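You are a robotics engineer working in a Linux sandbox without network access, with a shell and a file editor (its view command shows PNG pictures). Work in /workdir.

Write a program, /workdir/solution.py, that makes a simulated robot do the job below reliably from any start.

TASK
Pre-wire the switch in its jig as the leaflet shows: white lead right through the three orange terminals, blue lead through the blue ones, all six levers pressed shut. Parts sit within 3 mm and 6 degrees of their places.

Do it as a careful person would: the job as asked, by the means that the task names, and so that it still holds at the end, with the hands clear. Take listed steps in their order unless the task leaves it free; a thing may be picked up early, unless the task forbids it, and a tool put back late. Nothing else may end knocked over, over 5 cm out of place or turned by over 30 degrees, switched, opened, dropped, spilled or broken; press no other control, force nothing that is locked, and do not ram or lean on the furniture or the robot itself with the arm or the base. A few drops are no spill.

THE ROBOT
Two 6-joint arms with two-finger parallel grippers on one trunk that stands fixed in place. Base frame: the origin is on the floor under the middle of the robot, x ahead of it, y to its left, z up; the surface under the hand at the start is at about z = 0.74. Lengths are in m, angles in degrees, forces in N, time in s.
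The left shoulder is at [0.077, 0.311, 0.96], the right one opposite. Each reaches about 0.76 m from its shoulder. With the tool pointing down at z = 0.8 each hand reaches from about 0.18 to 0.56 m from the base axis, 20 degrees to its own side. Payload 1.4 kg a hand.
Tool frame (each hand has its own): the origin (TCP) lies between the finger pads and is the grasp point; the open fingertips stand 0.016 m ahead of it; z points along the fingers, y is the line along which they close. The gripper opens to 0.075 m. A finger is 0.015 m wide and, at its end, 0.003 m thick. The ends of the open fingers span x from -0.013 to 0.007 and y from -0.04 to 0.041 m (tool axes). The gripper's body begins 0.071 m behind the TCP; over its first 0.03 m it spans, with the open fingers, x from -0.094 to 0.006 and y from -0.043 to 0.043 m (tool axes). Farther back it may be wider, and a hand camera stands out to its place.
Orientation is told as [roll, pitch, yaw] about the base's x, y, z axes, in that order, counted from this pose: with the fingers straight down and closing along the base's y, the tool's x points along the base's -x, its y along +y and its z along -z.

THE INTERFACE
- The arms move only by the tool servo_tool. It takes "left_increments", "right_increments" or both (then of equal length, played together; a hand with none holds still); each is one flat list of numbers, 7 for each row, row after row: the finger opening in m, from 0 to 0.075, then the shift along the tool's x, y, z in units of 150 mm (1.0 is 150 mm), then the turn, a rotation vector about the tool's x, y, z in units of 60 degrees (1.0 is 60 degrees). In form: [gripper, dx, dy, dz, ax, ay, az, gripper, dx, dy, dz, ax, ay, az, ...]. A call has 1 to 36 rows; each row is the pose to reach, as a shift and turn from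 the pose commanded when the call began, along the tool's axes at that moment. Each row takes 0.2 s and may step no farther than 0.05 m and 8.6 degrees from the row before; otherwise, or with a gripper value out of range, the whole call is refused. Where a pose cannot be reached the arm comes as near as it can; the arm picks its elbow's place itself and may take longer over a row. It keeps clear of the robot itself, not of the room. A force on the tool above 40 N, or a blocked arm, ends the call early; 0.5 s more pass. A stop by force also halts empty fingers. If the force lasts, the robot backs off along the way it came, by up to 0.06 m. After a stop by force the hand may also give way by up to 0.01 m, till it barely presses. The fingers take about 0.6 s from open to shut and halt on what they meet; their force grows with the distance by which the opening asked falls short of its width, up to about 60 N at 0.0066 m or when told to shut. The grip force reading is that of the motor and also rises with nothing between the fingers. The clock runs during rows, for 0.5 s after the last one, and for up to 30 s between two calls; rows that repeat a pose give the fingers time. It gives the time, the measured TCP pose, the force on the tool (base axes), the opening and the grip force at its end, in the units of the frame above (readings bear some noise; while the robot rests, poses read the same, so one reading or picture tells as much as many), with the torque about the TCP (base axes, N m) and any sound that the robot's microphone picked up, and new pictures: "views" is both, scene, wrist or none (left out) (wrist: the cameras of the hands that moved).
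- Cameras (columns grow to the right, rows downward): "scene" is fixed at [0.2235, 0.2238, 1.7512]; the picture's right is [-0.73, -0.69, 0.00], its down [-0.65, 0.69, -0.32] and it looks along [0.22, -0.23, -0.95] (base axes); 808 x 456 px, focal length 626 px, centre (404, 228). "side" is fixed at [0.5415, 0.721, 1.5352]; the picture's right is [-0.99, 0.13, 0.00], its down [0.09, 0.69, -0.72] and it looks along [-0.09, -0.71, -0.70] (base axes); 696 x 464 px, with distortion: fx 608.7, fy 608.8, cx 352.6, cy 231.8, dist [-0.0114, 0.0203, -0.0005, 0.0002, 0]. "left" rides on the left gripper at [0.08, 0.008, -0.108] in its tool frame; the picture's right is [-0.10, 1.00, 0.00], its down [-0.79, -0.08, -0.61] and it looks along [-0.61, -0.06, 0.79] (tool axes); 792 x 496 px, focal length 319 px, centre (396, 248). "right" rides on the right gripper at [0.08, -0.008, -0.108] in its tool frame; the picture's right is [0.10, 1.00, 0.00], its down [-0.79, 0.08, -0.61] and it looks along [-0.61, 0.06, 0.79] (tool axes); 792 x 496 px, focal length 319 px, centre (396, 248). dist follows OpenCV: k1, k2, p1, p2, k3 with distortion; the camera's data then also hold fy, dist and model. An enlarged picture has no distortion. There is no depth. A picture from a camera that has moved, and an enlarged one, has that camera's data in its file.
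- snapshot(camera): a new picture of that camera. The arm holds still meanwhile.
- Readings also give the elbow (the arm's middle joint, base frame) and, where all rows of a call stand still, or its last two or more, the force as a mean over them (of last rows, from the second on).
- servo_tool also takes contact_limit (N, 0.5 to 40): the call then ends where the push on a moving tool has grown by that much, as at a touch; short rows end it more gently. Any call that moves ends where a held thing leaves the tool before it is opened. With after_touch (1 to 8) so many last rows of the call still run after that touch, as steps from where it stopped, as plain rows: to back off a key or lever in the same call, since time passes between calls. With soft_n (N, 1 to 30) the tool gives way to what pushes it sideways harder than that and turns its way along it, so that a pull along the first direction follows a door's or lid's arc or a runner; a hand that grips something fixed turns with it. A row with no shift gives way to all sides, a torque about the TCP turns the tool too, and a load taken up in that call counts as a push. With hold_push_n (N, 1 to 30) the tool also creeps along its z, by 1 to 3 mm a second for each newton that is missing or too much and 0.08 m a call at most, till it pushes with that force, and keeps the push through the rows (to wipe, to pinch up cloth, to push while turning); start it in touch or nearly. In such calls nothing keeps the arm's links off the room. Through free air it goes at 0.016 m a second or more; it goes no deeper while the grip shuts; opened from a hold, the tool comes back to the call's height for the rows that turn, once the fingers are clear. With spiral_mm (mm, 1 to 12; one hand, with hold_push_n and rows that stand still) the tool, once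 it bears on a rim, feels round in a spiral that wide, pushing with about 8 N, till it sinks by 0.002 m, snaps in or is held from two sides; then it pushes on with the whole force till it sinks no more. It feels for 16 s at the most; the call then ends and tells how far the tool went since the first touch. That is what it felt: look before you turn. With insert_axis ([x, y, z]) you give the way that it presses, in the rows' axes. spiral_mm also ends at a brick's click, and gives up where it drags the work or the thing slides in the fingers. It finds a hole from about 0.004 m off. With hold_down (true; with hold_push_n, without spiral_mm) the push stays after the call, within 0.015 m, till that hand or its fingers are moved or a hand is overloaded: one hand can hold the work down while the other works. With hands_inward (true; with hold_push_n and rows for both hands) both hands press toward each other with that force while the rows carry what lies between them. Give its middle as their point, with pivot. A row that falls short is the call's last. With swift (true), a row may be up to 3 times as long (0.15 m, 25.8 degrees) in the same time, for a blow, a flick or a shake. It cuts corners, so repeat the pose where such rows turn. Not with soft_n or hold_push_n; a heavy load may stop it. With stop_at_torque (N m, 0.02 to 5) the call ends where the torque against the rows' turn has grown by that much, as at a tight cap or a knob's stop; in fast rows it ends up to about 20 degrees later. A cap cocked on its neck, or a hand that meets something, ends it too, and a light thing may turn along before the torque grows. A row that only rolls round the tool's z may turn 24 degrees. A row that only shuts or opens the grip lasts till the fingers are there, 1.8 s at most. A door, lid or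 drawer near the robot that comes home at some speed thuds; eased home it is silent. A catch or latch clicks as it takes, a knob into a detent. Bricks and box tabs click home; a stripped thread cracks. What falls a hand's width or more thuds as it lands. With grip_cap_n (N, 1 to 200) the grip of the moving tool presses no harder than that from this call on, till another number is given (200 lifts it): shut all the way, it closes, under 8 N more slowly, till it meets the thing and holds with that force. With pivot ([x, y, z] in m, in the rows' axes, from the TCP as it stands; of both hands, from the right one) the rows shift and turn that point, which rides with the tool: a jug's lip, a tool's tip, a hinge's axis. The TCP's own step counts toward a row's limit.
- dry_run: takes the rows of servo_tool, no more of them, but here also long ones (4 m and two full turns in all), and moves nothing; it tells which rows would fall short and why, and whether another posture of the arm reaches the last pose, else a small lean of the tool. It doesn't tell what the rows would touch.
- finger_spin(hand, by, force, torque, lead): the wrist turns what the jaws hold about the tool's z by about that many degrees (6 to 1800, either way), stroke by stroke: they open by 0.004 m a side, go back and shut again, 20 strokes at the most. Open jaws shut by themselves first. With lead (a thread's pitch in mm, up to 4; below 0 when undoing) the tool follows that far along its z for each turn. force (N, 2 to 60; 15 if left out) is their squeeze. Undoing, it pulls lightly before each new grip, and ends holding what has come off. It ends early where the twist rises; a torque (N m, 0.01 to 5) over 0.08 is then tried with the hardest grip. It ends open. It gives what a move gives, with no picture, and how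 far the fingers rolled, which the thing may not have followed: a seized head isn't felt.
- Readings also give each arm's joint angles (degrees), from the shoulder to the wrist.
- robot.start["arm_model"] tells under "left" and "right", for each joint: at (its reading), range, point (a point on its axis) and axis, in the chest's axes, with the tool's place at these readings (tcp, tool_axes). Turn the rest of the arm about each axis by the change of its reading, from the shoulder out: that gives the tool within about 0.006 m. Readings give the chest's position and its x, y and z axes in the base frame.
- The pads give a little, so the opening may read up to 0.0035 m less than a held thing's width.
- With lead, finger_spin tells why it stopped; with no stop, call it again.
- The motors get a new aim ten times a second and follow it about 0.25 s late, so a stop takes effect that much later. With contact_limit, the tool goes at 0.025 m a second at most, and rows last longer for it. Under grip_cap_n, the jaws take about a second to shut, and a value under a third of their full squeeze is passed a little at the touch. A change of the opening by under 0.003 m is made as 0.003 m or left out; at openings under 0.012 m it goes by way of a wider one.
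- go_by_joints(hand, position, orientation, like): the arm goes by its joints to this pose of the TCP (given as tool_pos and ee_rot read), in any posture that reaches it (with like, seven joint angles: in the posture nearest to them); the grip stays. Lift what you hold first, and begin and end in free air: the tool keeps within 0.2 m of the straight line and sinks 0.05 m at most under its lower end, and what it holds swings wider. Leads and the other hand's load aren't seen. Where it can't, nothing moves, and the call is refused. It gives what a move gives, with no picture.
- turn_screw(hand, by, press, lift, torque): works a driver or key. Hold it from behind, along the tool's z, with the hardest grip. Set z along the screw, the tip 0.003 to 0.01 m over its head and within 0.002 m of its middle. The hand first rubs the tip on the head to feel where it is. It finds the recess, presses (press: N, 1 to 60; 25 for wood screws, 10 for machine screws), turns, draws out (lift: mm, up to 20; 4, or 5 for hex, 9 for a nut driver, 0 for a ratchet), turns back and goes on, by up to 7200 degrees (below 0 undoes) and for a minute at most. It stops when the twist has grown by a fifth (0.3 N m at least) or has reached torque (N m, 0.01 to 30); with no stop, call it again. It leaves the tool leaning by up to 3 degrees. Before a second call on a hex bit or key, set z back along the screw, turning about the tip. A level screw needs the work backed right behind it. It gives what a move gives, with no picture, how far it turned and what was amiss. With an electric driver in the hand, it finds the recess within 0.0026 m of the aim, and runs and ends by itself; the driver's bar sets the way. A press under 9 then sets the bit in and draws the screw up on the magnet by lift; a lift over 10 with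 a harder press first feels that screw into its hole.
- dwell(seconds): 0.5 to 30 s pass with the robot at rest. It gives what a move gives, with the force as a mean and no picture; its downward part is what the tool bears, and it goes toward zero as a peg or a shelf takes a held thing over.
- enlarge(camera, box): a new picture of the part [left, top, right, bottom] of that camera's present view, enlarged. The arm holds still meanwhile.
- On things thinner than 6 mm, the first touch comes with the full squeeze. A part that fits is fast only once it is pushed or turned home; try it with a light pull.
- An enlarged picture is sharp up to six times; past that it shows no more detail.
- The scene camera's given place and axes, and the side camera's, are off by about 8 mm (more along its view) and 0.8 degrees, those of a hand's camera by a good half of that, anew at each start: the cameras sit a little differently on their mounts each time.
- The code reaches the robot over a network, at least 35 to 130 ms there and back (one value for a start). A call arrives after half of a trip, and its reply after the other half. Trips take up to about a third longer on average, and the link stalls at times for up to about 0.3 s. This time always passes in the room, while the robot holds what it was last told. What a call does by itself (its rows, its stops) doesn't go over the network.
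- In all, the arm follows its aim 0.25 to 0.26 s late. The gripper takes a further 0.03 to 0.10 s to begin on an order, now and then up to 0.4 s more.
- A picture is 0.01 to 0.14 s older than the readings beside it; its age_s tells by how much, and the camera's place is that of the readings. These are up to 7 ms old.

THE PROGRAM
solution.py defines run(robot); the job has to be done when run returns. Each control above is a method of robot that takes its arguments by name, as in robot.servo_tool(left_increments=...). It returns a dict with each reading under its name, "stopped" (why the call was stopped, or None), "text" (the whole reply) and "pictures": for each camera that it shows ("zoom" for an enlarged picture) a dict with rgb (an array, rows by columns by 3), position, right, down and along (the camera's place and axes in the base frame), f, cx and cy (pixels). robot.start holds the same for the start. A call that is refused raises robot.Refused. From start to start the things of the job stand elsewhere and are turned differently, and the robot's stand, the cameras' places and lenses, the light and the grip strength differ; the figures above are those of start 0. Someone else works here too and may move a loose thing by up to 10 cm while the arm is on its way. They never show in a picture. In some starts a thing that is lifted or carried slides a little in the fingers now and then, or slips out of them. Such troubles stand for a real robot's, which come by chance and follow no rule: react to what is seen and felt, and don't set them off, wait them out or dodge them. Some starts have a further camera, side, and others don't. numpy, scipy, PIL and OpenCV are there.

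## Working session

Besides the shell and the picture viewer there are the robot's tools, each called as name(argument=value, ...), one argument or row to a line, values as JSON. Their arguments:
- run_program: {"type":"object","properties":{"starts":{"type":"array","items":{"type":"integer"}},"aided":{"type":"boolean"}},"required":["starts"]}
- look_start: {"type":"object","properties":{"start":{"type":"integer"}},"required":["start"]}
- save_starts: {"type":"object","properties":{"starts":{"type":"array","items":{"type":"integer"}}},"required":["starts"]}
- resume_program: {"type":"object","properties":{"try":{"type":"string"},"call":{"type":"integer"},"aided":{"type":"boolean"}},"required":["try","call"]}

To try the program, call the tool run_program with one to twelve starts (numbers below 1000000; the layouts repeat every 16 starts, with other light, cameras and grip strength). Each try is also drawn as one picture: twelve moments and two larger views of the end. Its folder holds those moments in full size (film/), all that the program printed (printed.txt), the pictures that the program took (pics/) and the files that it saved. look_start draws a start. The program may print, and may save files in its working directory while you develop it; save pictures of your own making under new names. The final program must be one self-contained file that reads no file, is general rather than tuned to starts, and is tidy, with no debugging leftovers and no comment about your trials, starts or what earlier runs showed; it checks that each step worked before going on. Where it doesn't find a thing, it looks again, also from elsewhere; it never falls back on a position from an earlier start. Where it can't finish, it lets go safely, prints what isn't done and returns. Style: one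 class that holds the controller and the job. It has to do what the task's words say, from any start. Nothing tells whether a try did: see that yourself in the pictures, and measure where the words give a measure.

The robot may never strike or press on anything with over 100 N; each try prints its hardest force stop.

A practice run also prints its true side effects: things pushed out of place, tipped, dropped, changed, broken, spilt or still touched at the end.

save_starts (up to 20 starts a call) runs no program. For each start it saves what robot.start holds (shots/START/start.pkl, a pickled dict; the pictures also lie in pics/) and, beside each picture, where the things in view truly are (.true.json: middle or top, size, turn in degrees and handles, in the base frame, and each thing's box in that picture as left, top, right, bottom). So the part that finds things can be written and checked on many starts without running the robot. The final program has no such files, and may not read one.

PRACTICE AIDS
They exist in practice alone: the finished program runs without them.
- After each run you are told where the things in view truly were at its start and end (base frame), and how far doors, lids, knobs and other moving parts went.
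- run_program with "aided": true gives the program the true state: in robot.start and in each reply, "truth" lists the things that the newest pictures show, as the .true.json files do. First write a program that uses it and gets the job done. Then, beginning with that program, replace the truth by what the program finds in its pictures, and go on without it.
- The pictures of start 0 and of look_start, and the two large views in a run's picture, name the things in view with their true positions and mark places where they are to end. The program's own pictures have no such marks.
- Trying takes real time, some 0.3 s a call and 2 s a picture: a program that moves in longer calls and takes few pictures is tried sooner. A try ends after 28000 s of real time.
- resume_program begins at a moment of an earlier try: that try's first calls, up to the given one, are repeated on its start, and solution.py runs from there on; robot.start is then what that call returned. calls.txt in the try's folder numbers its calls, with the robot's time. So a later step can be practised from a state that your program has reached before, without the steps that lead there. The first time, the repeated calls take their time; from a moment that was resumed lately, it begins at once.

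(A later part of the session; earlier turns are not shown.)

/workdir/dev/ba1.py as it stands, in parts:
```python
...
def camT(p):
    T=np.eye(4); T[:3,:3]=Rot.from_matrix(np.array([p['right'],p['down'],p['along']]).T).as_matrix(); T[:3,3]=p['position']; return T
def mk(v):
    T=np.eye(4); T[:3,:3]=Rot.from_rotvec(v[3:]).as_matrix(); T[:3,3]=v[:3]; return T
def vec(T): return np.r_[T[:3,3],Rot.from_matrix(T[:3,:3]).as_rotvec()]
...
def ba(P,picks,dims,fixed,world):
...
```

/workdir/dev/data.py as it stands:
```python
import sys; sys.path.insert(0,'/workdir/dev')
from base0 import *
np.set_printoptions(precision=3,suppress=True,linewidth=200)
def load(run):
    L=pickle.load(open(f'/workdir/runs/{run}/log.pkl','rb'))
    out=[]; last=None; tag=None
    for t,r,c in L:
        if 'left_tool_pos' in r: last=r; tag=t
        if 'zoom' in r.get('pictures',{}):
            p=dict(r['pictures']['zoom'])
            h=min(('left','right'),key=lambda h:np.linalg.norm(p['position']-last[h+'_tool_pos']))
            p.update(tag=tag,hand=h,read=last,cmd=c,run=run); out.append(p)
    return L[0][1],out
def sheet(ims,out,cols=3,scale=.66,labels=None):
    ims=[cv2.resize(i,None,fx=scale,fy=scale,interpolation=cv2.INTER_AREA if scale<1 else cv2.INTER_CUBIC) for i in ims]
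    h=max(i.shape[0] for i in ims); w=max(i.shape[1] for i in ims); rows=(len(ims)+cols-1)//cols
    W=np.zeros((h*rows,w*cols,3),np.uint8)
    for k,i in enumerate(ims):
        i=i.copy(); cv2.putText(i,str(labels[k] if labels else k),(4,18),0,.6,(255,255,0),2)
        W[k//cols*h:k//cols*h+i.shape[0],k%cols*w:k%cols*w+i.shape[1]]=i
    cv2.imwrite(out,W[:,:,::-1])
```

View /tmp/a.png

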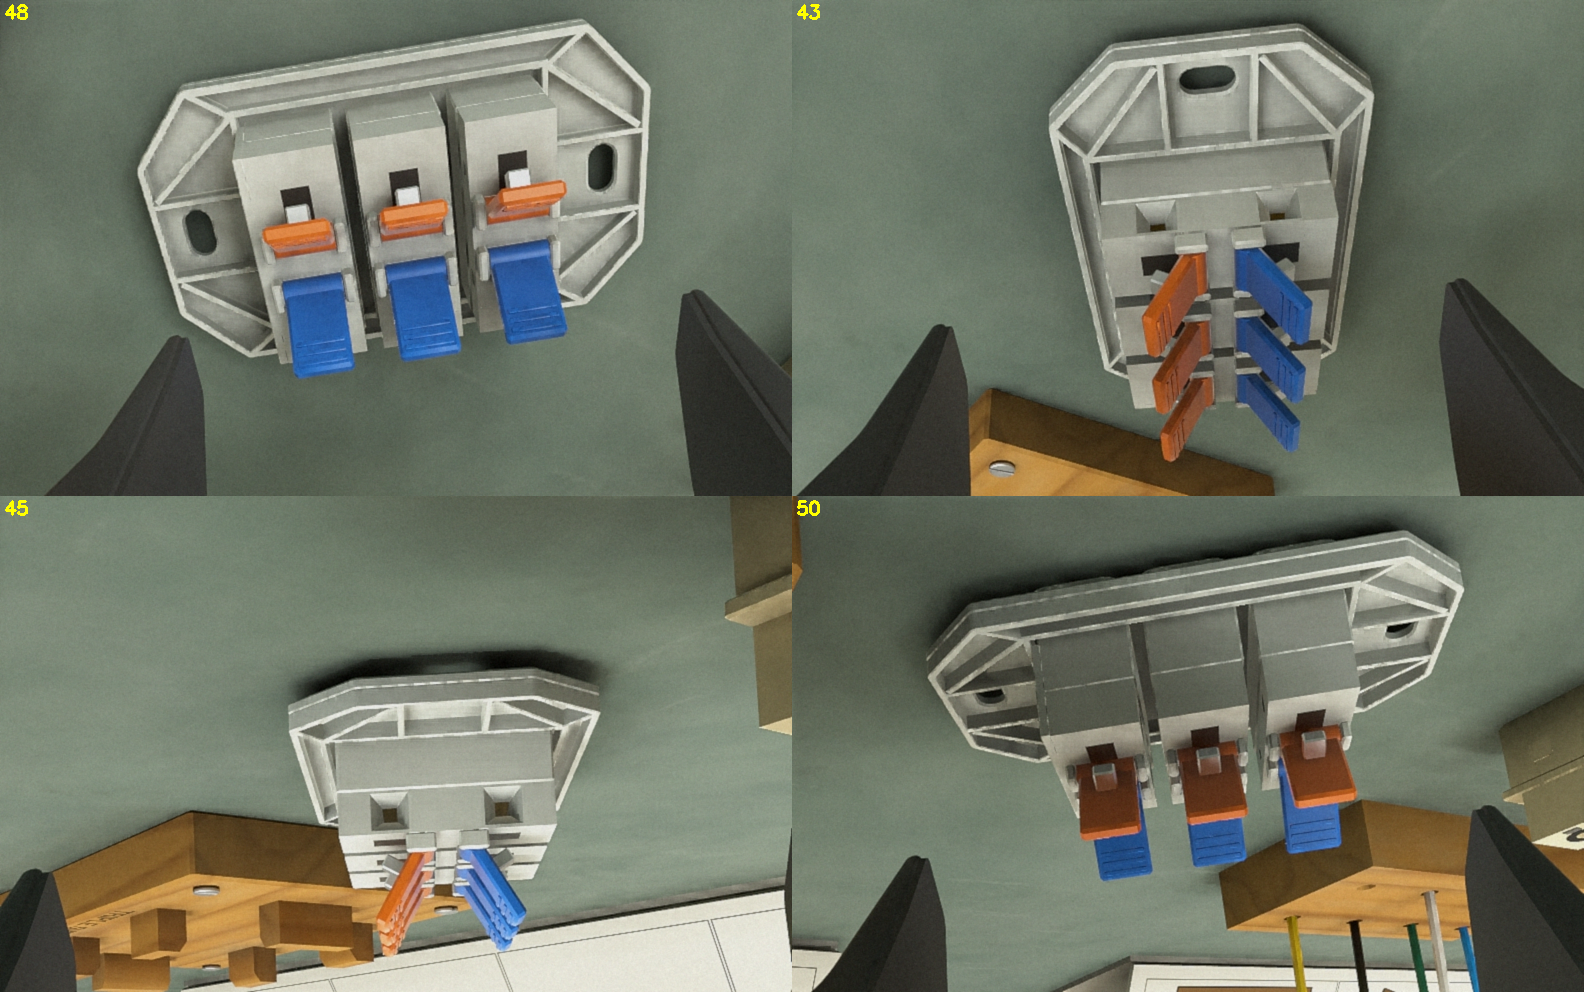

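```bash
cd /workdir; cat > dev/ba2.py <<'EOF'
from ba1 import *
st,P=load('005_start2')
picks={48:[('-a,W,R',(184,98)),('a,W,R',(585,30)),('L,b,R',(650,95)),('L,-b,R',(641,240)),('a,-W,R',(585,302)),('-a,-W,R',(252,357)),('-L,-b,R',(180,313)),('-L,b,R',(139,176)),('-a,W,B',(185,85)),('a,W,B',(583,19)),
('-x2,w,T',(234,161)),('-x1,w,T',(335,146)),('-x0,w,T',(350,143)),('x0,w,T',(447,128)),('x1,w,T',(465,124)),('xf,w,T',(557,109)),
('-p-lw,-ly,lz',(296,377)),('-p+lw,-ly,lz',(354,370)),('-lw,-ly,lz',(404,360)),('lw,-ly,lz',(460,353)),('p-lw,-ly,lz',(510,343)),('p+lw,-ly,lz',(567,335))],
43:[('L,b,R',(321,60)),('L,-b,R',(510,41)),('a,W,R',(257,128)),('a,-W,R',(582,97)),('-a,W,R',(316,372)),('-a,-W,R',(545,351)),('L,b,B',(321,44)),('L,-b,B',(508,24)),
('xf,w,T',(310,238)),('xf,-w,T',(546,215)),('-x2,w,T',(340,409)),('-x2,-w,T',(527,394)),
('xf,cy+m,cz-m',(344,205)),('xf,cy-m,cz-m',(385,200)),('xf,cy-m,cz+m',(385,228)),('xf,cy+m,cz+m',(345,231)),('xf,-cy+m,cz-m',(464,193)),('xf,-cy-m,cz-m',(506,189)),('xf,-cy-m,cz+m',(506,216)),('xf,-cy+m,cz+m',(464,220))],
45:[('xf,w,T',(339,347)),('xf,-w,T',(556,329)),('-x2,w,T',(351,393)),('-x2,-w,T',(538,383)),('xf,cy+m,cz-m',(370,298)),('xf,cy-m,cz-m',(408,295)),('xf,cy-m,cz+m',(410,328)),('xf,cy+m,cz+m',(372,332)),('xf,-cy+m,cz-m',(484,289)),('xf,-cy-m,cz-m',(522,286)),('xf,-cy-m,cz+m',(522,319)),('xf,-cy+m,cz+m',(484,323)),
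('xi,cy+n,cz-n',(382,313)),('xi,cy-n,cz-n',(397,312)),('xi,cy-n,cz+n',(398,326)),('xi,cy+n,cz+n',(383,327)),('a,W,R',(289,238)),('a,-W,R',(599,215))],
50:[('a,W,R',(618,61)),('-a,W,R',(180,132)),('L,b,R',(671,96)),('-L,b,R',(136,183)),('a,W,B',(615,34)),('-a,W,B',(181,107)),('-x2,w,T',(257,243)),('-x1,w,T',(350,229)),('-x0,w,T',(366,226)),('x0,w,T',(457,212)),('x1,w,T',(476,209)),('xf,w,T',(568,193)),
('-p-lw,-ly,lz',(308,385)),('-p+lw,-ly,lz',(360,378)),('-lw,-ly,lz',(402,371)),('lw,-ly,lz',(454,363)),('p-lw,-ly,lz',(498,358)),('p+lw,-ly,lz',(549,350))]}
W=mk([.438,.061,.74,0,0,np.radians(129)])
T=ba(P,picks,dict(L=50,W=29,a=36,b=15,R=9,B=3,x0=8,x1=11,x2=28,xf=28,w=21,T=27.5,p=19.5,lw=5,ly=14,lz=44,cy=10,cz=22,m=3.5,xi=24,n=1.5),['L','T'],W)
for i in T: print(i,vec(camT(P[i])@T[i]))
im=P[45]['rgb'][270:350,350:540]; im2=P[44]['rgb'][250:330,345:535]
cv2.imwrite('/tmp/a.png',cv2.resize(np.vstack([im,im2]),None,fx=5,fy=5,interpolation=cv2.INTER_CUBIC)[:,:,::-1])
EOF
python3 dev/ba2.py
```

```text
rms 1.446198641148172 max 4.207385721311027
{'W': 28.88, 'a': 37.77, 'b': 15.55, 'R': 8.95, 'B': 3.87, 'x0': 8.27, 'x1': 11.28, 'x2': 28.35, 'xf': 27.33, 'w': 21.33, 'p': 19.72, 'lw': 5.3, 'ly': 13.48, 'lz': 44.38, 'cy': 10.92, 'cz': 22.3, 'm': 3.54, 'xi': 22.42, 'n': 1.45}
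48 [ 0.43   0.057  0.746 -0.058  0.038  2.269]
43 [ 0.443  0.064  0.748 -0.078  0.025  2.262]
45 [ 0.442  0.07   0.754 -0.054  0.016  2.256]
50 [ 0.422  0.05   0.739 -0.049  0.06   2.259]
```

View /tmp/a.png

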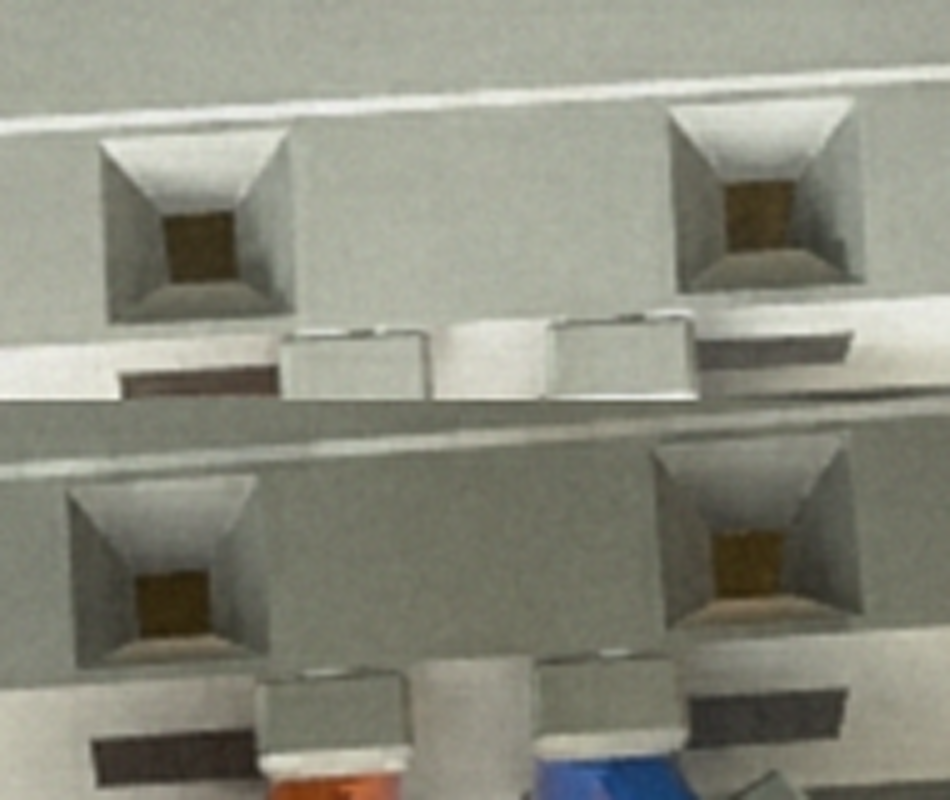

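```bash
cd /workdir; cat > dev/vis0.py <<'EOF'
import numpy as np, cv2
from types import SimpleNamespace as NS
from scipy.spatial import ConvexHull
from scipy.spatial.transform import Rotation as Rot
from scipy.ndimage import uniform_filter1d

BENCH, WOOD, PALE, ORANGE, BLUE, COPPER, DARK = range(7)
# mean and spread of (log r/g, log b/g, log g) against the bench's colour
PAINTS = np.array([[0, 0, -.1, .06, .07, .45], [.5, -.75, -.1, .1, .3, .5], [.14, .04, .35, .06, .08, .3], [.95, -1., -.4, .25, .45, .5],
                   [-.9, .65, -.2, .45, .3, .5], [.6, -.3, 0, .2, .25, .4], [.16, .12, -.95, .08, .12, .35]])

def pose(p=(0, 0, 0), w=(0, 0, 0)):
    T = np.eye(4); T[:3, :3] = Rot.from_rotvec(w).as_matrix(); T[:3, 3] = p
    return T
def twist(T): return np.r_[T[:3, 3], Rot.from_matrix(T[:3, :3]).as_rotvec()]
inv = np.linalg.inv
def carry(T, X): return np.asarray(X, float) @ T[:3, :3].T + T[:3, 3]
def box(xs, ys, zs): return np.array([(x, y, z) for x in xs for y in ys for z in zs], float)
def disc(x, y, r, zs, n=16):
    a = np.arange(n) * 2 * np.pi / n
    return np.array([(x + r * np.cos(t), y + r * np.sin(t), z) for t in a for z in zs])
def shape(solids, gap=1.5):
    planes, paints, pts, tans, faces, owner, ref = [], [], [], [], [], [], []
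    for k, (V, paint) in enumerate(solids):
        E = ConvexHull(V).equations
        E = E[np.unique(E.round(4), axis=0, return_index=True)[1]]
        on = np.abs(V @ E[:, :3].T + E[:, 3]) < 1e-3
        for i, j in zip(*np.nonzero(np.triu(on.astype(int) @ on.T >= 2, 1))):
            length = np.linalg.norm(V[j] - V[i]); n = int(np.ceil(length / gap))
            for t in (np.arange(n) + .5) / n:
                pts.append(V[i] + t * (V[j] - V[i])); tans.append((V[j] - V[i]) / length)
                faces.append(E[on[i] & on[j]][:2, :3]); owner.append(k); ref.append((k, i, j, t))
        planes.append(E * [1, 1, 1, .001]); paints.append(paint)
    return NS(planes=planes, paint=np.array(paints), pts=np.array(pts) * .001, tans=np.array(tans), faces=np.array(faces), owner=np.array(owner), ref=np.array(ref))
def cast(parts, eye, pts):
    """nearest hit along the rays from eye through pts: (t, paint), t = 1 at pts"""
    best, paint = np.full(len(pts), np.inf), np.full(len(pts), BENCH)
    for sh, T in parts:
        e, d = carry(inv(T), eye), (pts - eye) @ T[:3, :3]
        for E, colour in zip(sh.planes, sh.paint):
            rate = d @ E[:, :3].T
            t = -(E[:, :3] @ e + E[:, 3]) / np.where(rate == 0, 1e-12, rate)
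            enter, leave = np.where(rate < 0, t, -np.inf).max(1), np.where(rate >= 0, t, np.inf).min(1)
            hit = (enter < leave) & (enter > 0) & (enter < best)
            best[hit], paint[hit] = enter[hit], colour
    return best, paint
def make_view(pic):
    T = np.eye(4); T[:3, :3] = Rot.from_matrix(np.array([pic['right'], pic['down'], pic['along']]).T).as_matrix(); T[:3, 3] = pic['position']
    rgb = cv2.GaussianBlur(pic['rgb'].astype(np.float32), (0, 0), .8)
    s = rgb[::3, ::3].reshape(-1, 3) + 4
    u, v = np.log(s[:, 0] / s[:, 1]), np.log(s[:, 2] / s[:, 1])
    green = (u + v < -.14) & (u < -.02) & (u > -.45) & (v > -.35) & (v < .12) & (s[:, 1] > 50)
    bench = np.median(s[green], 0) if green.sum() > 200 else np.array([112., 130, 118])
    return NS(T=T, f=pic['f'], c=np.array([pic['cx'], pic['cy']]) - .5, rgb=rgb, bench=bench)
def feats(view, rgb):
    x = np.log((rgb + 4) / view.bench)
    return np.stack([x[..., 0] - x[..., 1], x[..., 2] - x[..., 1], x[..., 1]], -1)
def paints_of(view, rgb):
    z = (feats(view, rgb)[..., None, :] - PAINTS[:, :3]) / PAINTS[:, 3:]
    like = (1 + (z * z).sum(-1) / 6) ** -4.5 / PAINTS[:, 3:].prod(1)
    return like / like.sum(-1, keepdims=True)
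def project(view, X):
    Y = carry(inv(view.T), X)
    return Y[..., :2] / Y[..., 2:] * view.f + view.c
def contour(view, sh, T, others=()):
    eye = view.T[:3, 3]; X = carry(T, sh.pts); ray = X - eye
    facing = np.einsum('nkj,nj->nk', sh.faces @ T[:3, :3].T, ray)
    uv = project(view, X); h, w = view.rgb.shape[:2]
    idx = np.nonzero((facing[:, 0] * facing[:, 1] < 0) & (uv > 3).all(1) & (uv < [w - 4, h - 4]).all(1) & (ray @ view.T[:3, 2] > .02))[0]
    X, ray, uv = X[idx], ray[idx], uv[idx]
    out = np.cross(ray, sh.tans[idx] @ T[:3, :3].T); out /= np.linalg.norm(out, axis=1, keepdims=True)
    out *= np.sign(np.einsum('nj,nj->n', out, sh.faces[idx].sum(1) @ T[:3, :3].T))[:, None]
    parts = [(sh, T), *others]
    t_in, inner = cast(parts, eye, X - out * 1e-5); t_out, outer = cast(parts, eye, X + out * 3e-4)
    keep = (t_in > 1 - .001 / np.linalg.norm(ray, axis=1)) & (inner == sh.paint[sh.owner[idx]]) & (inner != outer) & (t_out > 1 - .003 / np.linalg.norm(ray, axis=1))
    n = out @ view.T[:3, :2]; n /= np.linalg.norm(n, axis=1, keepdims=True)
    return NS(idx=idx[keep], uv=uv[keep], n=n[keep], inner=inner[keep], outer=outer[keep])
def match(view, c, reach):
    t = np.arange(-reach - 4, reach + 5, dtype=np.float32)
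    grid = (c.uv[:, None] + t[:, None] * c.n[:, None]).astype(np.float32); side = (c.n[:, None, ::-1] * [1.2, -1.2]).astype(np.float32)
    rgb = sum(cv2.remap(view.rgb, grid + k * side, None, cv2.INTER_LINEAR, borderMode=cv2.BORDER_REPLICATE) for k in (-1, 0, 1)) / 3
    like = uniform_filter1d(paints_of(view, rgb), 3, axis=1); rows = np.arange(len(rgb))
    fits = np.sqrt((like[rows, 1:-7, c.inner] + .003) * (like[rows, 7:-1, c.outer] + .003))
    grad = np.linalg.norm(rgb[:, 2:] - rgb[:, :-2], axis=2)
    score = fits * np.sqrt(grad[:, 3:-3]) * np.exp(-.5 * (t[4:-4] / reach) ** 2)
    k = score.argmax(1); good = fits[rows, k]
    k = k + 2 + np.argmax([grad[rows, k + 2 + j] for j in range(3)], 0)
    a, b, d = grad[rows, k - 1], grad[rows, k], grad[rows, k + 1]
    shift = np.clip((a - d) / (2 * np.minimum(a - 2 * b + d, -1e-3)), -.7, .7)
    return t[k + 1] + shift, np.clip(good * 2 - .3, 0, 1) * np.clip(b / 20, 0, 1)
def fit(views, sh, T, others=(), slack=(.01, .01, .01, .1, .1, .1), reaches=(24, 12, 6, 3, 3)):
    T0, prior = T, 1 / np.array(slack)
    for reach in reaches:
        found = []
        for v in views:
            c = contour(v, sh, T, others)
            if len(c.idx): 
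                off, w = match(v, c, reach); found.append((v, sh.pts[c.idx], c.uv + off[:, None] * c.n, c.n, w))
        if not found: return NS(T=T0, seen=0, share=0, rms=9, info=np.zeros((6, 6)))
        w0 = np.concatenate([f[4] for f in found])
        for scale in (reach, reach / 2, reach / 3, max(reach / 4, 1)):
            r, J = [], []
            for v, X, uv, n, _ in found:
                M = inv(v.T) @ T; Y = carry(M, X)
                r.append(((uv - Y[:, :2] / Y[:, 2:] * v.f - v.c) * n).sum(1))
                g = (np.c_[n, -(n * Y[:, :2]).sum(1) / Y[:, 2]] * (v.f / Y[:, 2:])) @ M[:3, :3]
                J.append(np.c_[g, np.cross(X, g)])
            r, J = np.concatenate(r), np.vstack(J)
            w = w0 / (1 + (r / scale) ** 2) ** 2 / (2 * scale) ** 2
            info = J.T @ (J * w[:, None])
            d = np.linalg.solve(info + np.diag(prior ** 2), J.T @ (w * r) - prior ** 2 * twist(inv(T0) @ T))
            T = T @ pose(d[:3], d[3:])
    ok = (w0 > .3) & (np.abs(r) < 1.5)
    return NS(T=T, seen=ok.sum(), share=ok.mean(), rms=np.sqrt(np.mean(r[ok] ** 2)) if ok.any() else 9, info=info)
def draw(view, sh, T, others=(), im=None):
    im = view.rgb.astype(np.uint8).copy() if im is None else im
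    c = contour(view, sh, T, others)
    if not len(c.idx): return im
    off, w = match(view, c, 3)
    for p, o, k in zip(c.uv, off, w):
        cv2.circle(im, tuple((p * 16).round().astype(int)), 18, (0, 255, 0) if k > .3 and abs(o) < 1.5 else (255, 0, 255) if k > .3 else (255, 0, 0), -1, cv2.LINE_AA, 4)
    return im
EOF
cat > dev/dims.py <<'EOF'
from data import *
from vis0 import *
from scipy.optimize import least_squares
def jig(d):
    d=NS(**d); H=d.H
    S=[(box((-d.L,d.L),(-d.W,d.W),(0,H)),WOOD)]
    S+=[(disc(x,y,d.sr,(H,H+d.sh)),PALE) for x in (-d.sx,d.sx) for y in (-d.sy,d.sy)]
    S+=[(disc(d.dx,d.dy,d.dr,(H,H+.2)),PALE),(disc(d.dx,-d.dy,d.dr,(H,H+.2)),BLUE)]
    S+=[(box((s*d.e0,s*d.e1),(-d.ew,d.ew),(H,H+d.eh)),WOOD) for s in (-1,1)]
    S+=[(box((a*d.b0,a*d.b1),(s*d.c0,s*d.c1),(H,H+d.eh)),WOOD) for s in (-1,1) for a in (-1,1)]
    return S
JIG=dict(L=75,W=48.3,H=15.4,sx=65.8,sy=39.3,sr=3.6,sh=1,dx=65.8,dy=10.5,dr=5,e0=51,e1=58,ew=13,eh=10,b0=19,b1=35,c0=30,c1=37)
def lever(d,x,s,ang):
    V=box((x-d.lw,x+d.lw),(d.l0,d.l1),(d.t0,d.t1)); V=carry(pose((0,d.py,d.pz),(np.radians(ang),0,0)),V); return V*[1,s,1]
def switch(d):
    d=NS(**d)
    S=[(np.vstack([box((-d.L,d.L),(-d.b,d.b),(d.B,d.R)),box((-d.a,d.a),(-d.W,d.W),(d.B,d.R))]),PALE)]
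    S+=[(box((x-d.x0,x+d.x0),(-d.w,d.w),(d.R,d.T)),PALE) for x in (-d.p,0,d.p)]
    S+=[(lever(d,x,s,60),c) for x in (-d.p,0,d.p) for s,c in ((1,ORANGE),(-1,BLUE))]
    return S
SW=dict(L=50,W=28.9,a=37.8,b=15.5,R=9,B=3.9,x0=8.3,w=21.3,T=27.5,p=19.6,lw=5.4,l0=-1,l1=17.5,t0=-1.2,t1=1.2,py=5,pz=29.3)
def refine(views,Ts,build,dims,fixed,rounds=(6,3,3),others=lambda i,T:()):
    names=[k for k in dims if k not in fixed]; dims=dict(dims)
    for reach in rounds:
        sh=shape(build(dims)); obs=[]
        for i,v in enumerate(views):
            c=contour(v,sh,Ts[i],others(i,Ts[i])); off,w=match(v,c,reach); obs.append((sh.ref[c.idx],c.uv+off[:,None]*c.n,c.n,np.sqrt(w)))
        def res(x):
            d=dict(dims); d.update(zip(names,x)); S=build(d); base=np.cumsum([0]+[len(s[0]) for s in S]); V=np.vstack([s[0] for s in S])*.001; out=[]
            for i,(ref,uv,n,w) in enumerate(obs):
                k=base[ref[:,0].astype(int)]; X=V[k+ref[:,1].astype(int)]*(1-ref[:,3:])+V[k+ref[:,2].astype(int)]*ref[:,3:]
                e=x[len(names)+6*i:][:6]
                out.append(((project(views[i],carry(Ts[i]@pose(e[:3]*.001,e[3:]*.01),X))-uv)*n).sum(1)*w)
            out.append((x[:len(names)]-[dims[k] for k in names])*.3)
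            return np.concatenate(out)
        r=least_squares(res,np.r_[[dims[k] for k in names],np.zeros(6*len(views))],loss='soft_l1',f_scale=.5,max_nfev=15)
        dims.update(zip(names,r.x)); Ts=[T@pose(e[:3]*.001,e[3:]*.01) for T,e in zip(Ts,r.x[len(names):].reshape(-1,6))]
    print('rms',np.sqrt(np.mean(r.fun**2)),{k:round(float(v),2) for k,v in dims.items()})
    return dims,Ts
if __name__=='__main__':
    st,P=load('005_start2'); import time
    sh=shape(switch(SW)); V=[];Ts=[]
    for p in P[42:55]:
        v=make_view(p); t=time.time(); f=fit([v],sh,pose([.435,.06,.747],[0,0,np.radians(129)]),reaches=(60,60,40,30,20,12,6,3,3)); print(f.seen,round(f.share,2),round(f.rms,2),twist(f.T),round(time.time()-t,2)); V.append(v);Ts.append(f.T)
    d,Ts=refine(V,Ts,switch,SW,['L','T','py','pz'])
    sh=shape(switch(d)); sheet([draw(v,sh,T) for v,T in zip(V,Ts)][:12:2],'/tmp/a.png',2,1)
    pickle.dump((d,Ts),open('/tmp/sw.pkl','wb'))
EOF
python3 dev/dims.py
```

```text
285 0.63 0.56 [ 0.439  0.062  0.744 -0.059  0.019  2.262] 0.14
241 0.51 0.61 [ 0.442  0.064  0.749 -0.062  0.03   2.26 ] 0.14
175 0.44 0.51 [ 0.447  0.061  0.752 -0.069 -0.009  2.253] 0.11
161 0.38 0.61 [ 0.45   0.06   0.754 -0.045 -0.017  2.248] 0.12
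230 0.56 0.51 [ 0.435  0.06   0.746 -0.068  0.035  2.253] 0.12
228 0.54 0.61 [ 0.432  0.062  0.744 -0.06   0.022  2.268] 0.11
278 0.6 0.57 [ 0.43   0.056  0.747 -0.07   0.014  2.269] 0.13
297 0.62 0.61 [ 0.427  0.052  0.744 -0.064  0.031  2.264] 0.14
193 0.39 0.69 [ 0.425  0.052  0.739 -0.01   0.135  2.265] 0.15
127 0.31 0.76 [0.425 0.052 0.739 0.014 0.169 2.272] 0.12
290 0.64 0.72 [ 0.447  0.057  0.743 -0.044  0.055  2.267] 0.12
138 0.3 0.69 [ 0.438  0.062  0.748 -0.103  0.141  2.284] 0.13
107 0.22 0.57 [ 0.437  0.066  0.745 -0.084  0.036  2.286] 0.14
rms 1.0886124735693443 {'L': 50.0, 'W': 29.07, 'a': 37.92, 'b': 15.93, 'R': 9.06, 'B': 4.84, 'x0': 8.01, 'w': 20.92, 'T': 27.5, 'p': 19.52, 'lw': 5.34, 'l0': -2.35, 'l1': 17.11, 't0': -1.17, 't1': 1.32, 'py': 5.0, 'pz': 29.3}
```

View /tmp/a.png

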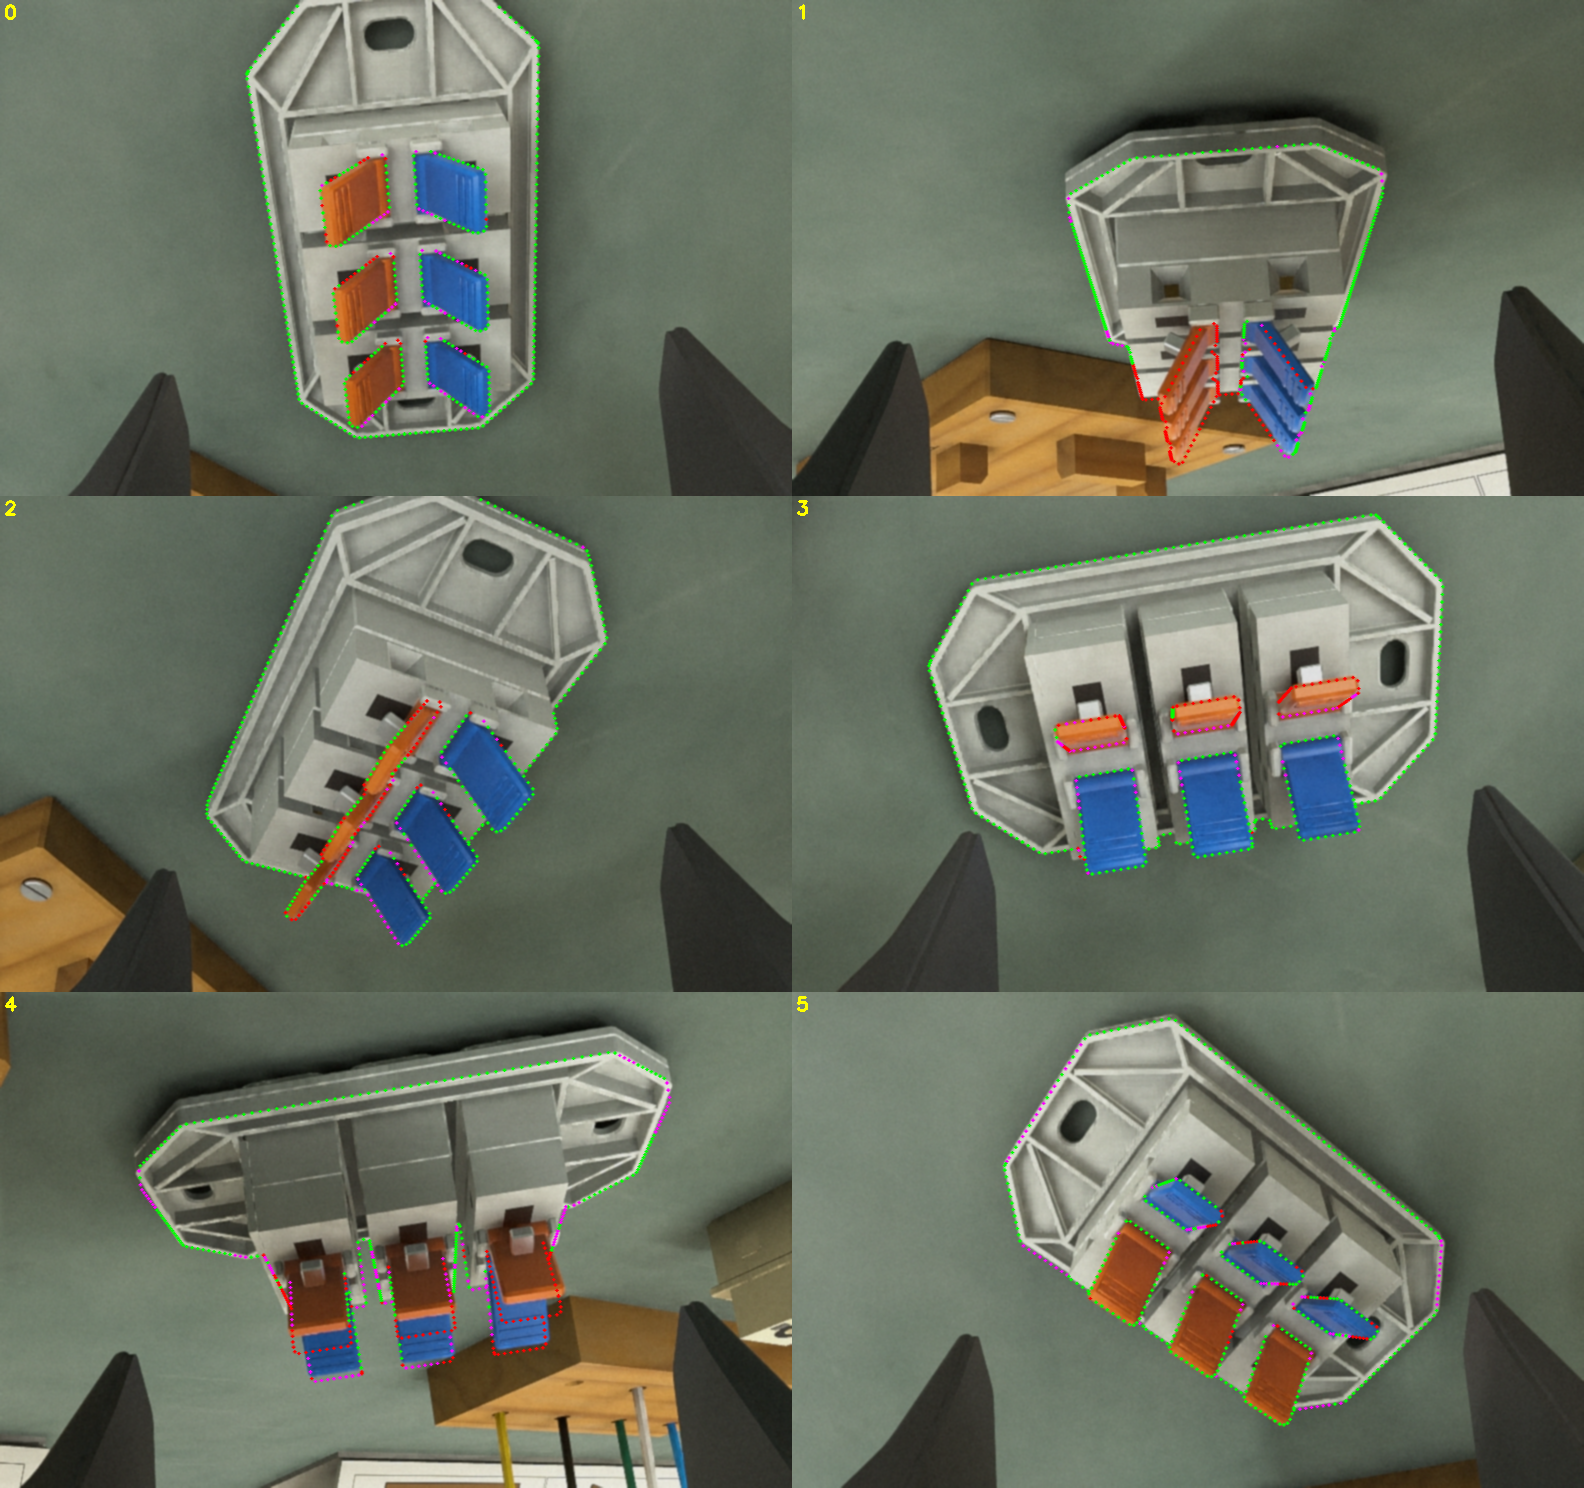

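```bash
cd /workdir; cat > dev/dims2.py <<'EOF'
from dims import *
st,P=load('005_start2')
def switch2(d):
    S=switch(d); d=NS(**d)
    octa=lambda zs: np.vstack([box((-d.L,d.L),(-d.b,d.b),zs),box((-d.a,d.a),(-d.W,d.W),zs)])
    S[0]=(octa((d.R-.2,d.R)),PALE)
    return S
def rack(d):
    d=NS(**d)
    S=[(box((d.x0,d.x1),(-d.W,d.W),(0,d.H)),WOOD)]
    S+=[(disc(x,0,3.6,(d.H,d.H+1)),PALE) for x in (d.s0,d.s1)]
    for x in (d.w0,d.w1):
        xs=(x-d.t,x+d.t)
        S+=[(np.vstack([box(xs,(-22,22),(d.H,d.Z-d.v)),box(xs,(-22+d.v,22-d.v),(d.Z,))]),WOOD)]
        S+=[(np.vstack([box(xs,(22,d.W),(d.H,d.Z-d.v)),box(xs,(22+d.v,d.W),(d.Z,))])*[1,s,1],WOOD) for s in (1,-1)]
    for y,c in ((22,PALE),(-22,BLUE)):
        S+=[(disc(y,d.lz,d.r,(d.m,58),12)[:,[2,0,1]],c),(disc(y,d.lz,d.rc,(-58,d.m),8)[:,[2,0,1]],COPPER)]
    return S
if __name__=='__main__':
    d,Ts=pickle.load(open('/tmp/sw.pkl','rb')); d['l0']=-2
    sh=shape(switch2(d)); V=[];Ts=[]
    for p in P[42:55]:
        v=make_view(p); f=fit([v],sh,pose([.435,.06,.747],[0,0,np.radians(129)]),reaches=(60,60,40,30,20,12,6,3,3)); print(f.seen,round(f.share,2),round(f.rms,2),twist(f.T)); V.append(v);Ts.append(f.T)
    d,Ts=refine(V,Ts,switch2,d,['L','T','py','B'])
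    pickle.dump((d,Ts),open('/tmp/sw2.pkl','wb'))
    sh=shape(jig(JIG)); V=[];Ts=[]
    for p in P[6:18]+P[55:]:
        v=make_view(p); f=fit([v],sh,pose([.467,-.105,.752],[0,0,-1.54]) if p['hand']=='right' else pose([.461,-.093,.764],[-.02,-.06,-1.57]),reaches=(40,30,20,12,6,3,3)); print(f.seen,round(f.share,2),round(f.rms,2),twist(f.T)); V.append(v);Ts.append(f.T)
    d,Ts=refine(V,Ts,jig,JIG,['L','e0','e1','ew','eh','b0','b1','c0','c1'])
    pickle.dump((d,Ts),open('/tmp/jig.pkl','wb'))
    sh=shape(jig(d)); ims=[draw(v,sh,T) for v,T in zip(V,Ts)]; ims=[ims[1],ims[14]]
    R=dict(x0=-60,x1=66,W=40,H=6,s0=-12,s1=12,w0=-38,w1=52,t=4,Z=28,v=6,lz=25,r=1.8,rc=.9,m=-5)
    sh=shape(rack(R)); V=[];Ts=[]
    for p in P[0:6]:
        v=make_view(p); f=fit([v],sh,pose([.44,-.28,.747],[0,0,-1.54]),reaches=(60,60,40,30,20,12,6,3,3)); print(f.seen,round(f.share,2),round(f.rms,2),twist(f.T)); V.append(v);Ts.append(f.T)
    d,Ts=refine(V,Ts,rack,R,['lz'],(20,12,6,6,3,3))
    sh=shape(rack(d)); ims+=[draw(v,sh,T) for v,T in zip(V,Ts)][::5]
    pickle.dump((d,Ts),open('/tmp/rack.pkl','wb'))
    sheet(ims,'/tmp/a.png',2,1)
EOF
python3 dev/dims2.py
```

```text
355 0.81 0.67 [ 0.439  0.062  0.743 -0.057  0.03   2.261]
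313 0.69 0.48 [ 0.442  0.064  0.748 -0.064  0.03   2.26 ]
245 0.64 0.47 [ 0.443  0.067  0.751 -0.065  0.017  2.253]
232 0.56 0.37 [ 0.443  0.069  0.754 -0.063  0.003  2.251]
211 0.53 0.41 [ 0.431  0.062  0.749 -0.052  0.036  2.257]
278 0.67 0.56 [ 0.432  0.062  0.744 -0.055  0.031  2.269]
277 0.61 0.4 [ 0.43   0.056  0.747 -0.061  0.03   2.27 ]
331 0.76 0.45 [ 0.427  0.052  0.744 -0.062  0.036  2.264]
18 0.04 0.71 [ 0.435  0.064  0.75  -0.009  0.049  2.265]
277 0.75 0.47 [ 0.421  0.05   0.739 -0.049  0.065  2.261]
339 0.77 0.55 [ 0.447  0.058  0.744 -0.052  0.036  2.266]
126 0.28 0.58 [ 0.439  0.063  0.746 -0.123  0.091  2.287]
174 0.41 0.45 [ 0.438  0.068  0.742 -0.055  0.021  2.271]
rms 0.8775124186483076 {'L': 50.0, 'W': 29.0, 'a': 37.96, 'b': 15.94, 'R': 8.98, 'B': 4.84, 'x0': 7.99, 'w': 20.83, 'T': 27.5, 'p': 19.48, 'lw': 5.32, 'l0': -2.22, 'l1': 17.07, 't0': -1.23, 't1': 1.43, 'py': 5.0, 'pz': 29.09}
373 0.81 0.5 [ 0.469 -0.108  0.754 -0.054 -0.017 -1.537]
365 0.74 0.61 [ 0.468 -0.11   0.749 -0.047  0.006 -1.538]
401 0.85 0.46 [ 0.468 -0.109  0.755 -0.061 -0.02  -1.532]
427 0.87 0.49 [ 0.467 -0.109  0.751 -0.049 -0.01  -1.547]
410 0.83 0.5 [ 0.463 -0.108  0.756 -0.043 -0.024 -1.539]
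335 0.68 0.48 [ 0.468 -0.106  0.753 -0.039 -0.014 -1.542]
380 0.75 0.53 [ 0.465 -0.105  0.749 -0.043 -0.023 -1.546]
382 0.75 0.57 [ 0.464 -0.105  0.745 -0.035 -0.034 -1.552]
435 0.9 0.54 [ 0.467 -0.104  0.753 -0.033 -0.009 -1.539]
383 0.9 0.5 [ 0.468 -0.104  0.752 -0.028  0.002 -1.537]
367 0.88 0.51 [ 0.46  -0.108  0.759 -0.047 -0.011 -1.536]
404 0.82 0.51 [ 0.469 -0.106  0.753 -0.048 -0.002 -1.531]
390 0.83 0.49 [ 0.461 -0.098  0.762 -0.018 -0.062 -1.569]
381 0.77 0.53 [ 0.447 -0.104  0.76  -0.033 -0.066 -1.57 ]
323 0.71 0.44 [ 0.46  -0.092  0.765 -0.023 -0.062 -1.57 ]
rms 0.6232023637558101 {'L': 75.0, 'W': 48.51, 'H': 17.02, 'sx': 65.92, 'sy': 39.67, 'sr': 2.96, 'sh': 1.93, 'dx': 65.95, 'dy': 10.37, 'dr': 5.3, 'e0': 51.0, 'e1': 58.0, 'ew': 13.0, 'eh': 10.0, 'b0': 19.0, 'b1': 35.0, 'c0': 30.0, 'c1': 37.0}
423 0.57 0.61 [ 0.432 -0.288  0.735  0.003 -0.005 -1.527]
421 0.58 0.57 [ 0.425 -0.29   0.746 -0.077  0.078 -1.525]
418 0.56 0.69 [ 0.431 -0.289  0.736 -0.047 -0.008 -1.544]
434 0.66 0.48 [ 0.426 -0.289  0.742 -0.071  0.037 -1.529]
387 0.55 0.64 [ 0.425 -0.288  0.74  -0.053  0.023 -1.529]
267 0.38 0.71 [ 0.422 -0.287  0.742 -0.096 -0.045 -1.543]
rms 0.7928712920420019 {'x0': -61.95, 'x1': 61.83, 'W': 41.75, 'H': 5.77, 's0': -12.39, 's1': 11.7, 'w0': -36.17, 'w1': 50.1, 't': 4.11, 'Z': 28.81, 'v': 6.13, 'lz': 25.0, 'r': 1.74, 'rc': 0.74, 'm': -4.05}
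```

View /tmp/a.png

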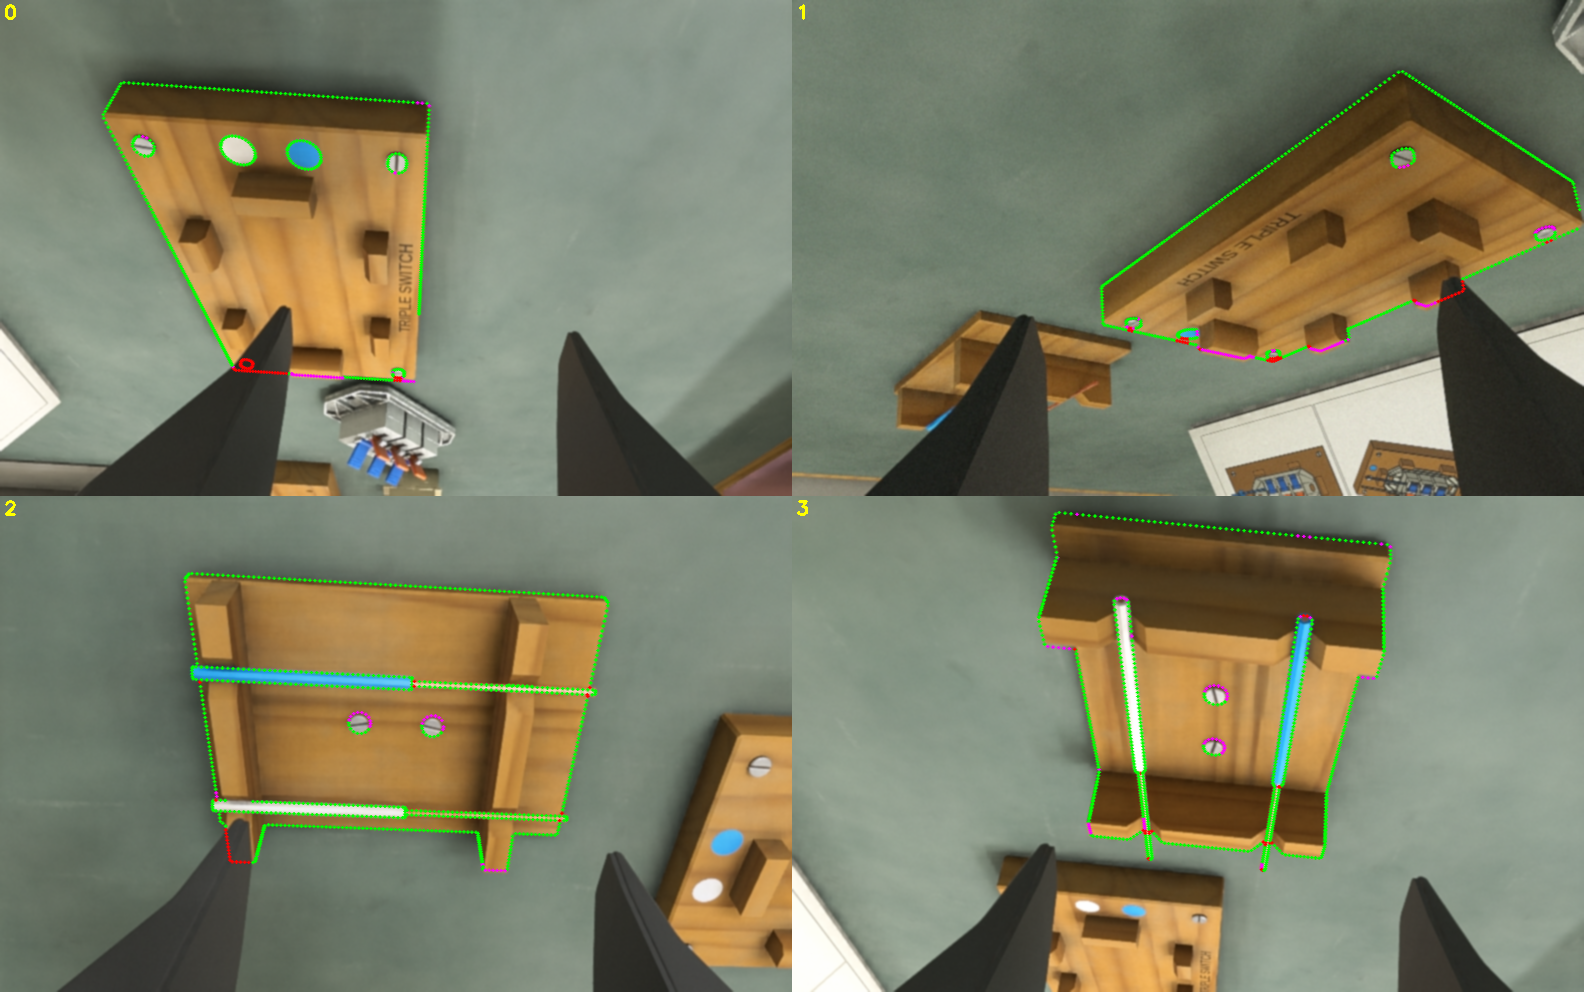

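```bash
cd /workdir; cat > dev/dims3.py <<'EOF'
from dims2 import *
import json
from PIL import Image
def frompng(path):
    p=json.load(open(path+'.json')); p={k:np.array(v) if isinstance(v,list) else v for k,v in p.items()}; p['rgb']=np.array(Image.open(path+'.png').convert('RGB')); return p
dsw,_=pickle.load(open('/tmp/sw2.pkl','rb')); dj,Tj=pickle.load(open('/tmp/jig.pkl','rb'))
vs=make_view(frompng('runs/002_start0/pics/006_zoom')); vj=make_view(frompng('runs/002_start0/pics/007_zoom'))
def centre(v,z):
    d=v.T[:3,:3]@np.r_[(np.array([404,228])-v.c)/v.f,1]; return v.T[:3,3]+d*(z-v.T[2,3])/d[2]
f=fit([vs],shape(switch2(dsw)),pose(centre(vs,.76)-[0,0,.02],[0,0,np.radians(152)]),slack=(.02,.02,.02,.02,.02,.1),reaches=(40,30,20,12,6,3,3)); print(f.share,twist(f.T))
for s in (1.04,1.05,1.06,1.07):
    d={k:v*s for k,v in dj.items()}
    f=fit([vj],shape(jig(d)),pose(centre(vj,.758)-[0,0,.018],[0,0,-np.pi/2]),slack=(.02,.02,.05,.02,.02,.1),reaches=(40,30,20,12,6,3,3)); print(s,f.share,twist(f.T))
s=1.06
Q=P[6:18]+P[55:]
def rect(p,T,z,x0=-80,x1=80,y0=-52,y1=52,k=5):
    v=make_view(p); T=T.copy(); eye=v.T[:3,3]; T[:3,3]=eye+(T[:3,3]-eye)*s
    X,Y=np.meshgrid(np.arange(x0,x1,1/k),np.arange(y0,y1,1/k)); uv=project(v,carry(T,np.stack([X,Y,X*0+z],-1)*.001)).astype(np.float32)
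    im=cv2.remap(p['rgb'],uv,None,cv2.INTER_CUBIC)
    for x in range(x0,x1,10):
        for y in range(-50,y1,10): cv2.circle(im,((x-x0)*k,(y-y0)*k),1,(255,0,0) if x and y else (0,0,255),-1)
    return im
sheet([rect(Q[i],Tj[i],z) for i,z in ((6,18),(0,18),(6,28),(0,28))],'/tmp/a.png',2,1)
EOF
python3 dev/dims3.py
```

```text
0.8521739130434782 [ 0.532  0.207  0.724 -0.014  0.004  2.669]
1.04 0.9903288201160542 [ 0.484  0.049  0.746  0.005 -0.002 -1.556]
1.05 0.9903474903474904 [ 0.487  0.048  0.736  0.005 -0.002 -1.556]
1.06 0.9904580152671756 [ 0.489  0.046  0.727  0.005 -0.002 -1.556]
1.07 0.990530303030303 [ 0.492  0.044  0.717  0.005 -0.002 -1.556]
```

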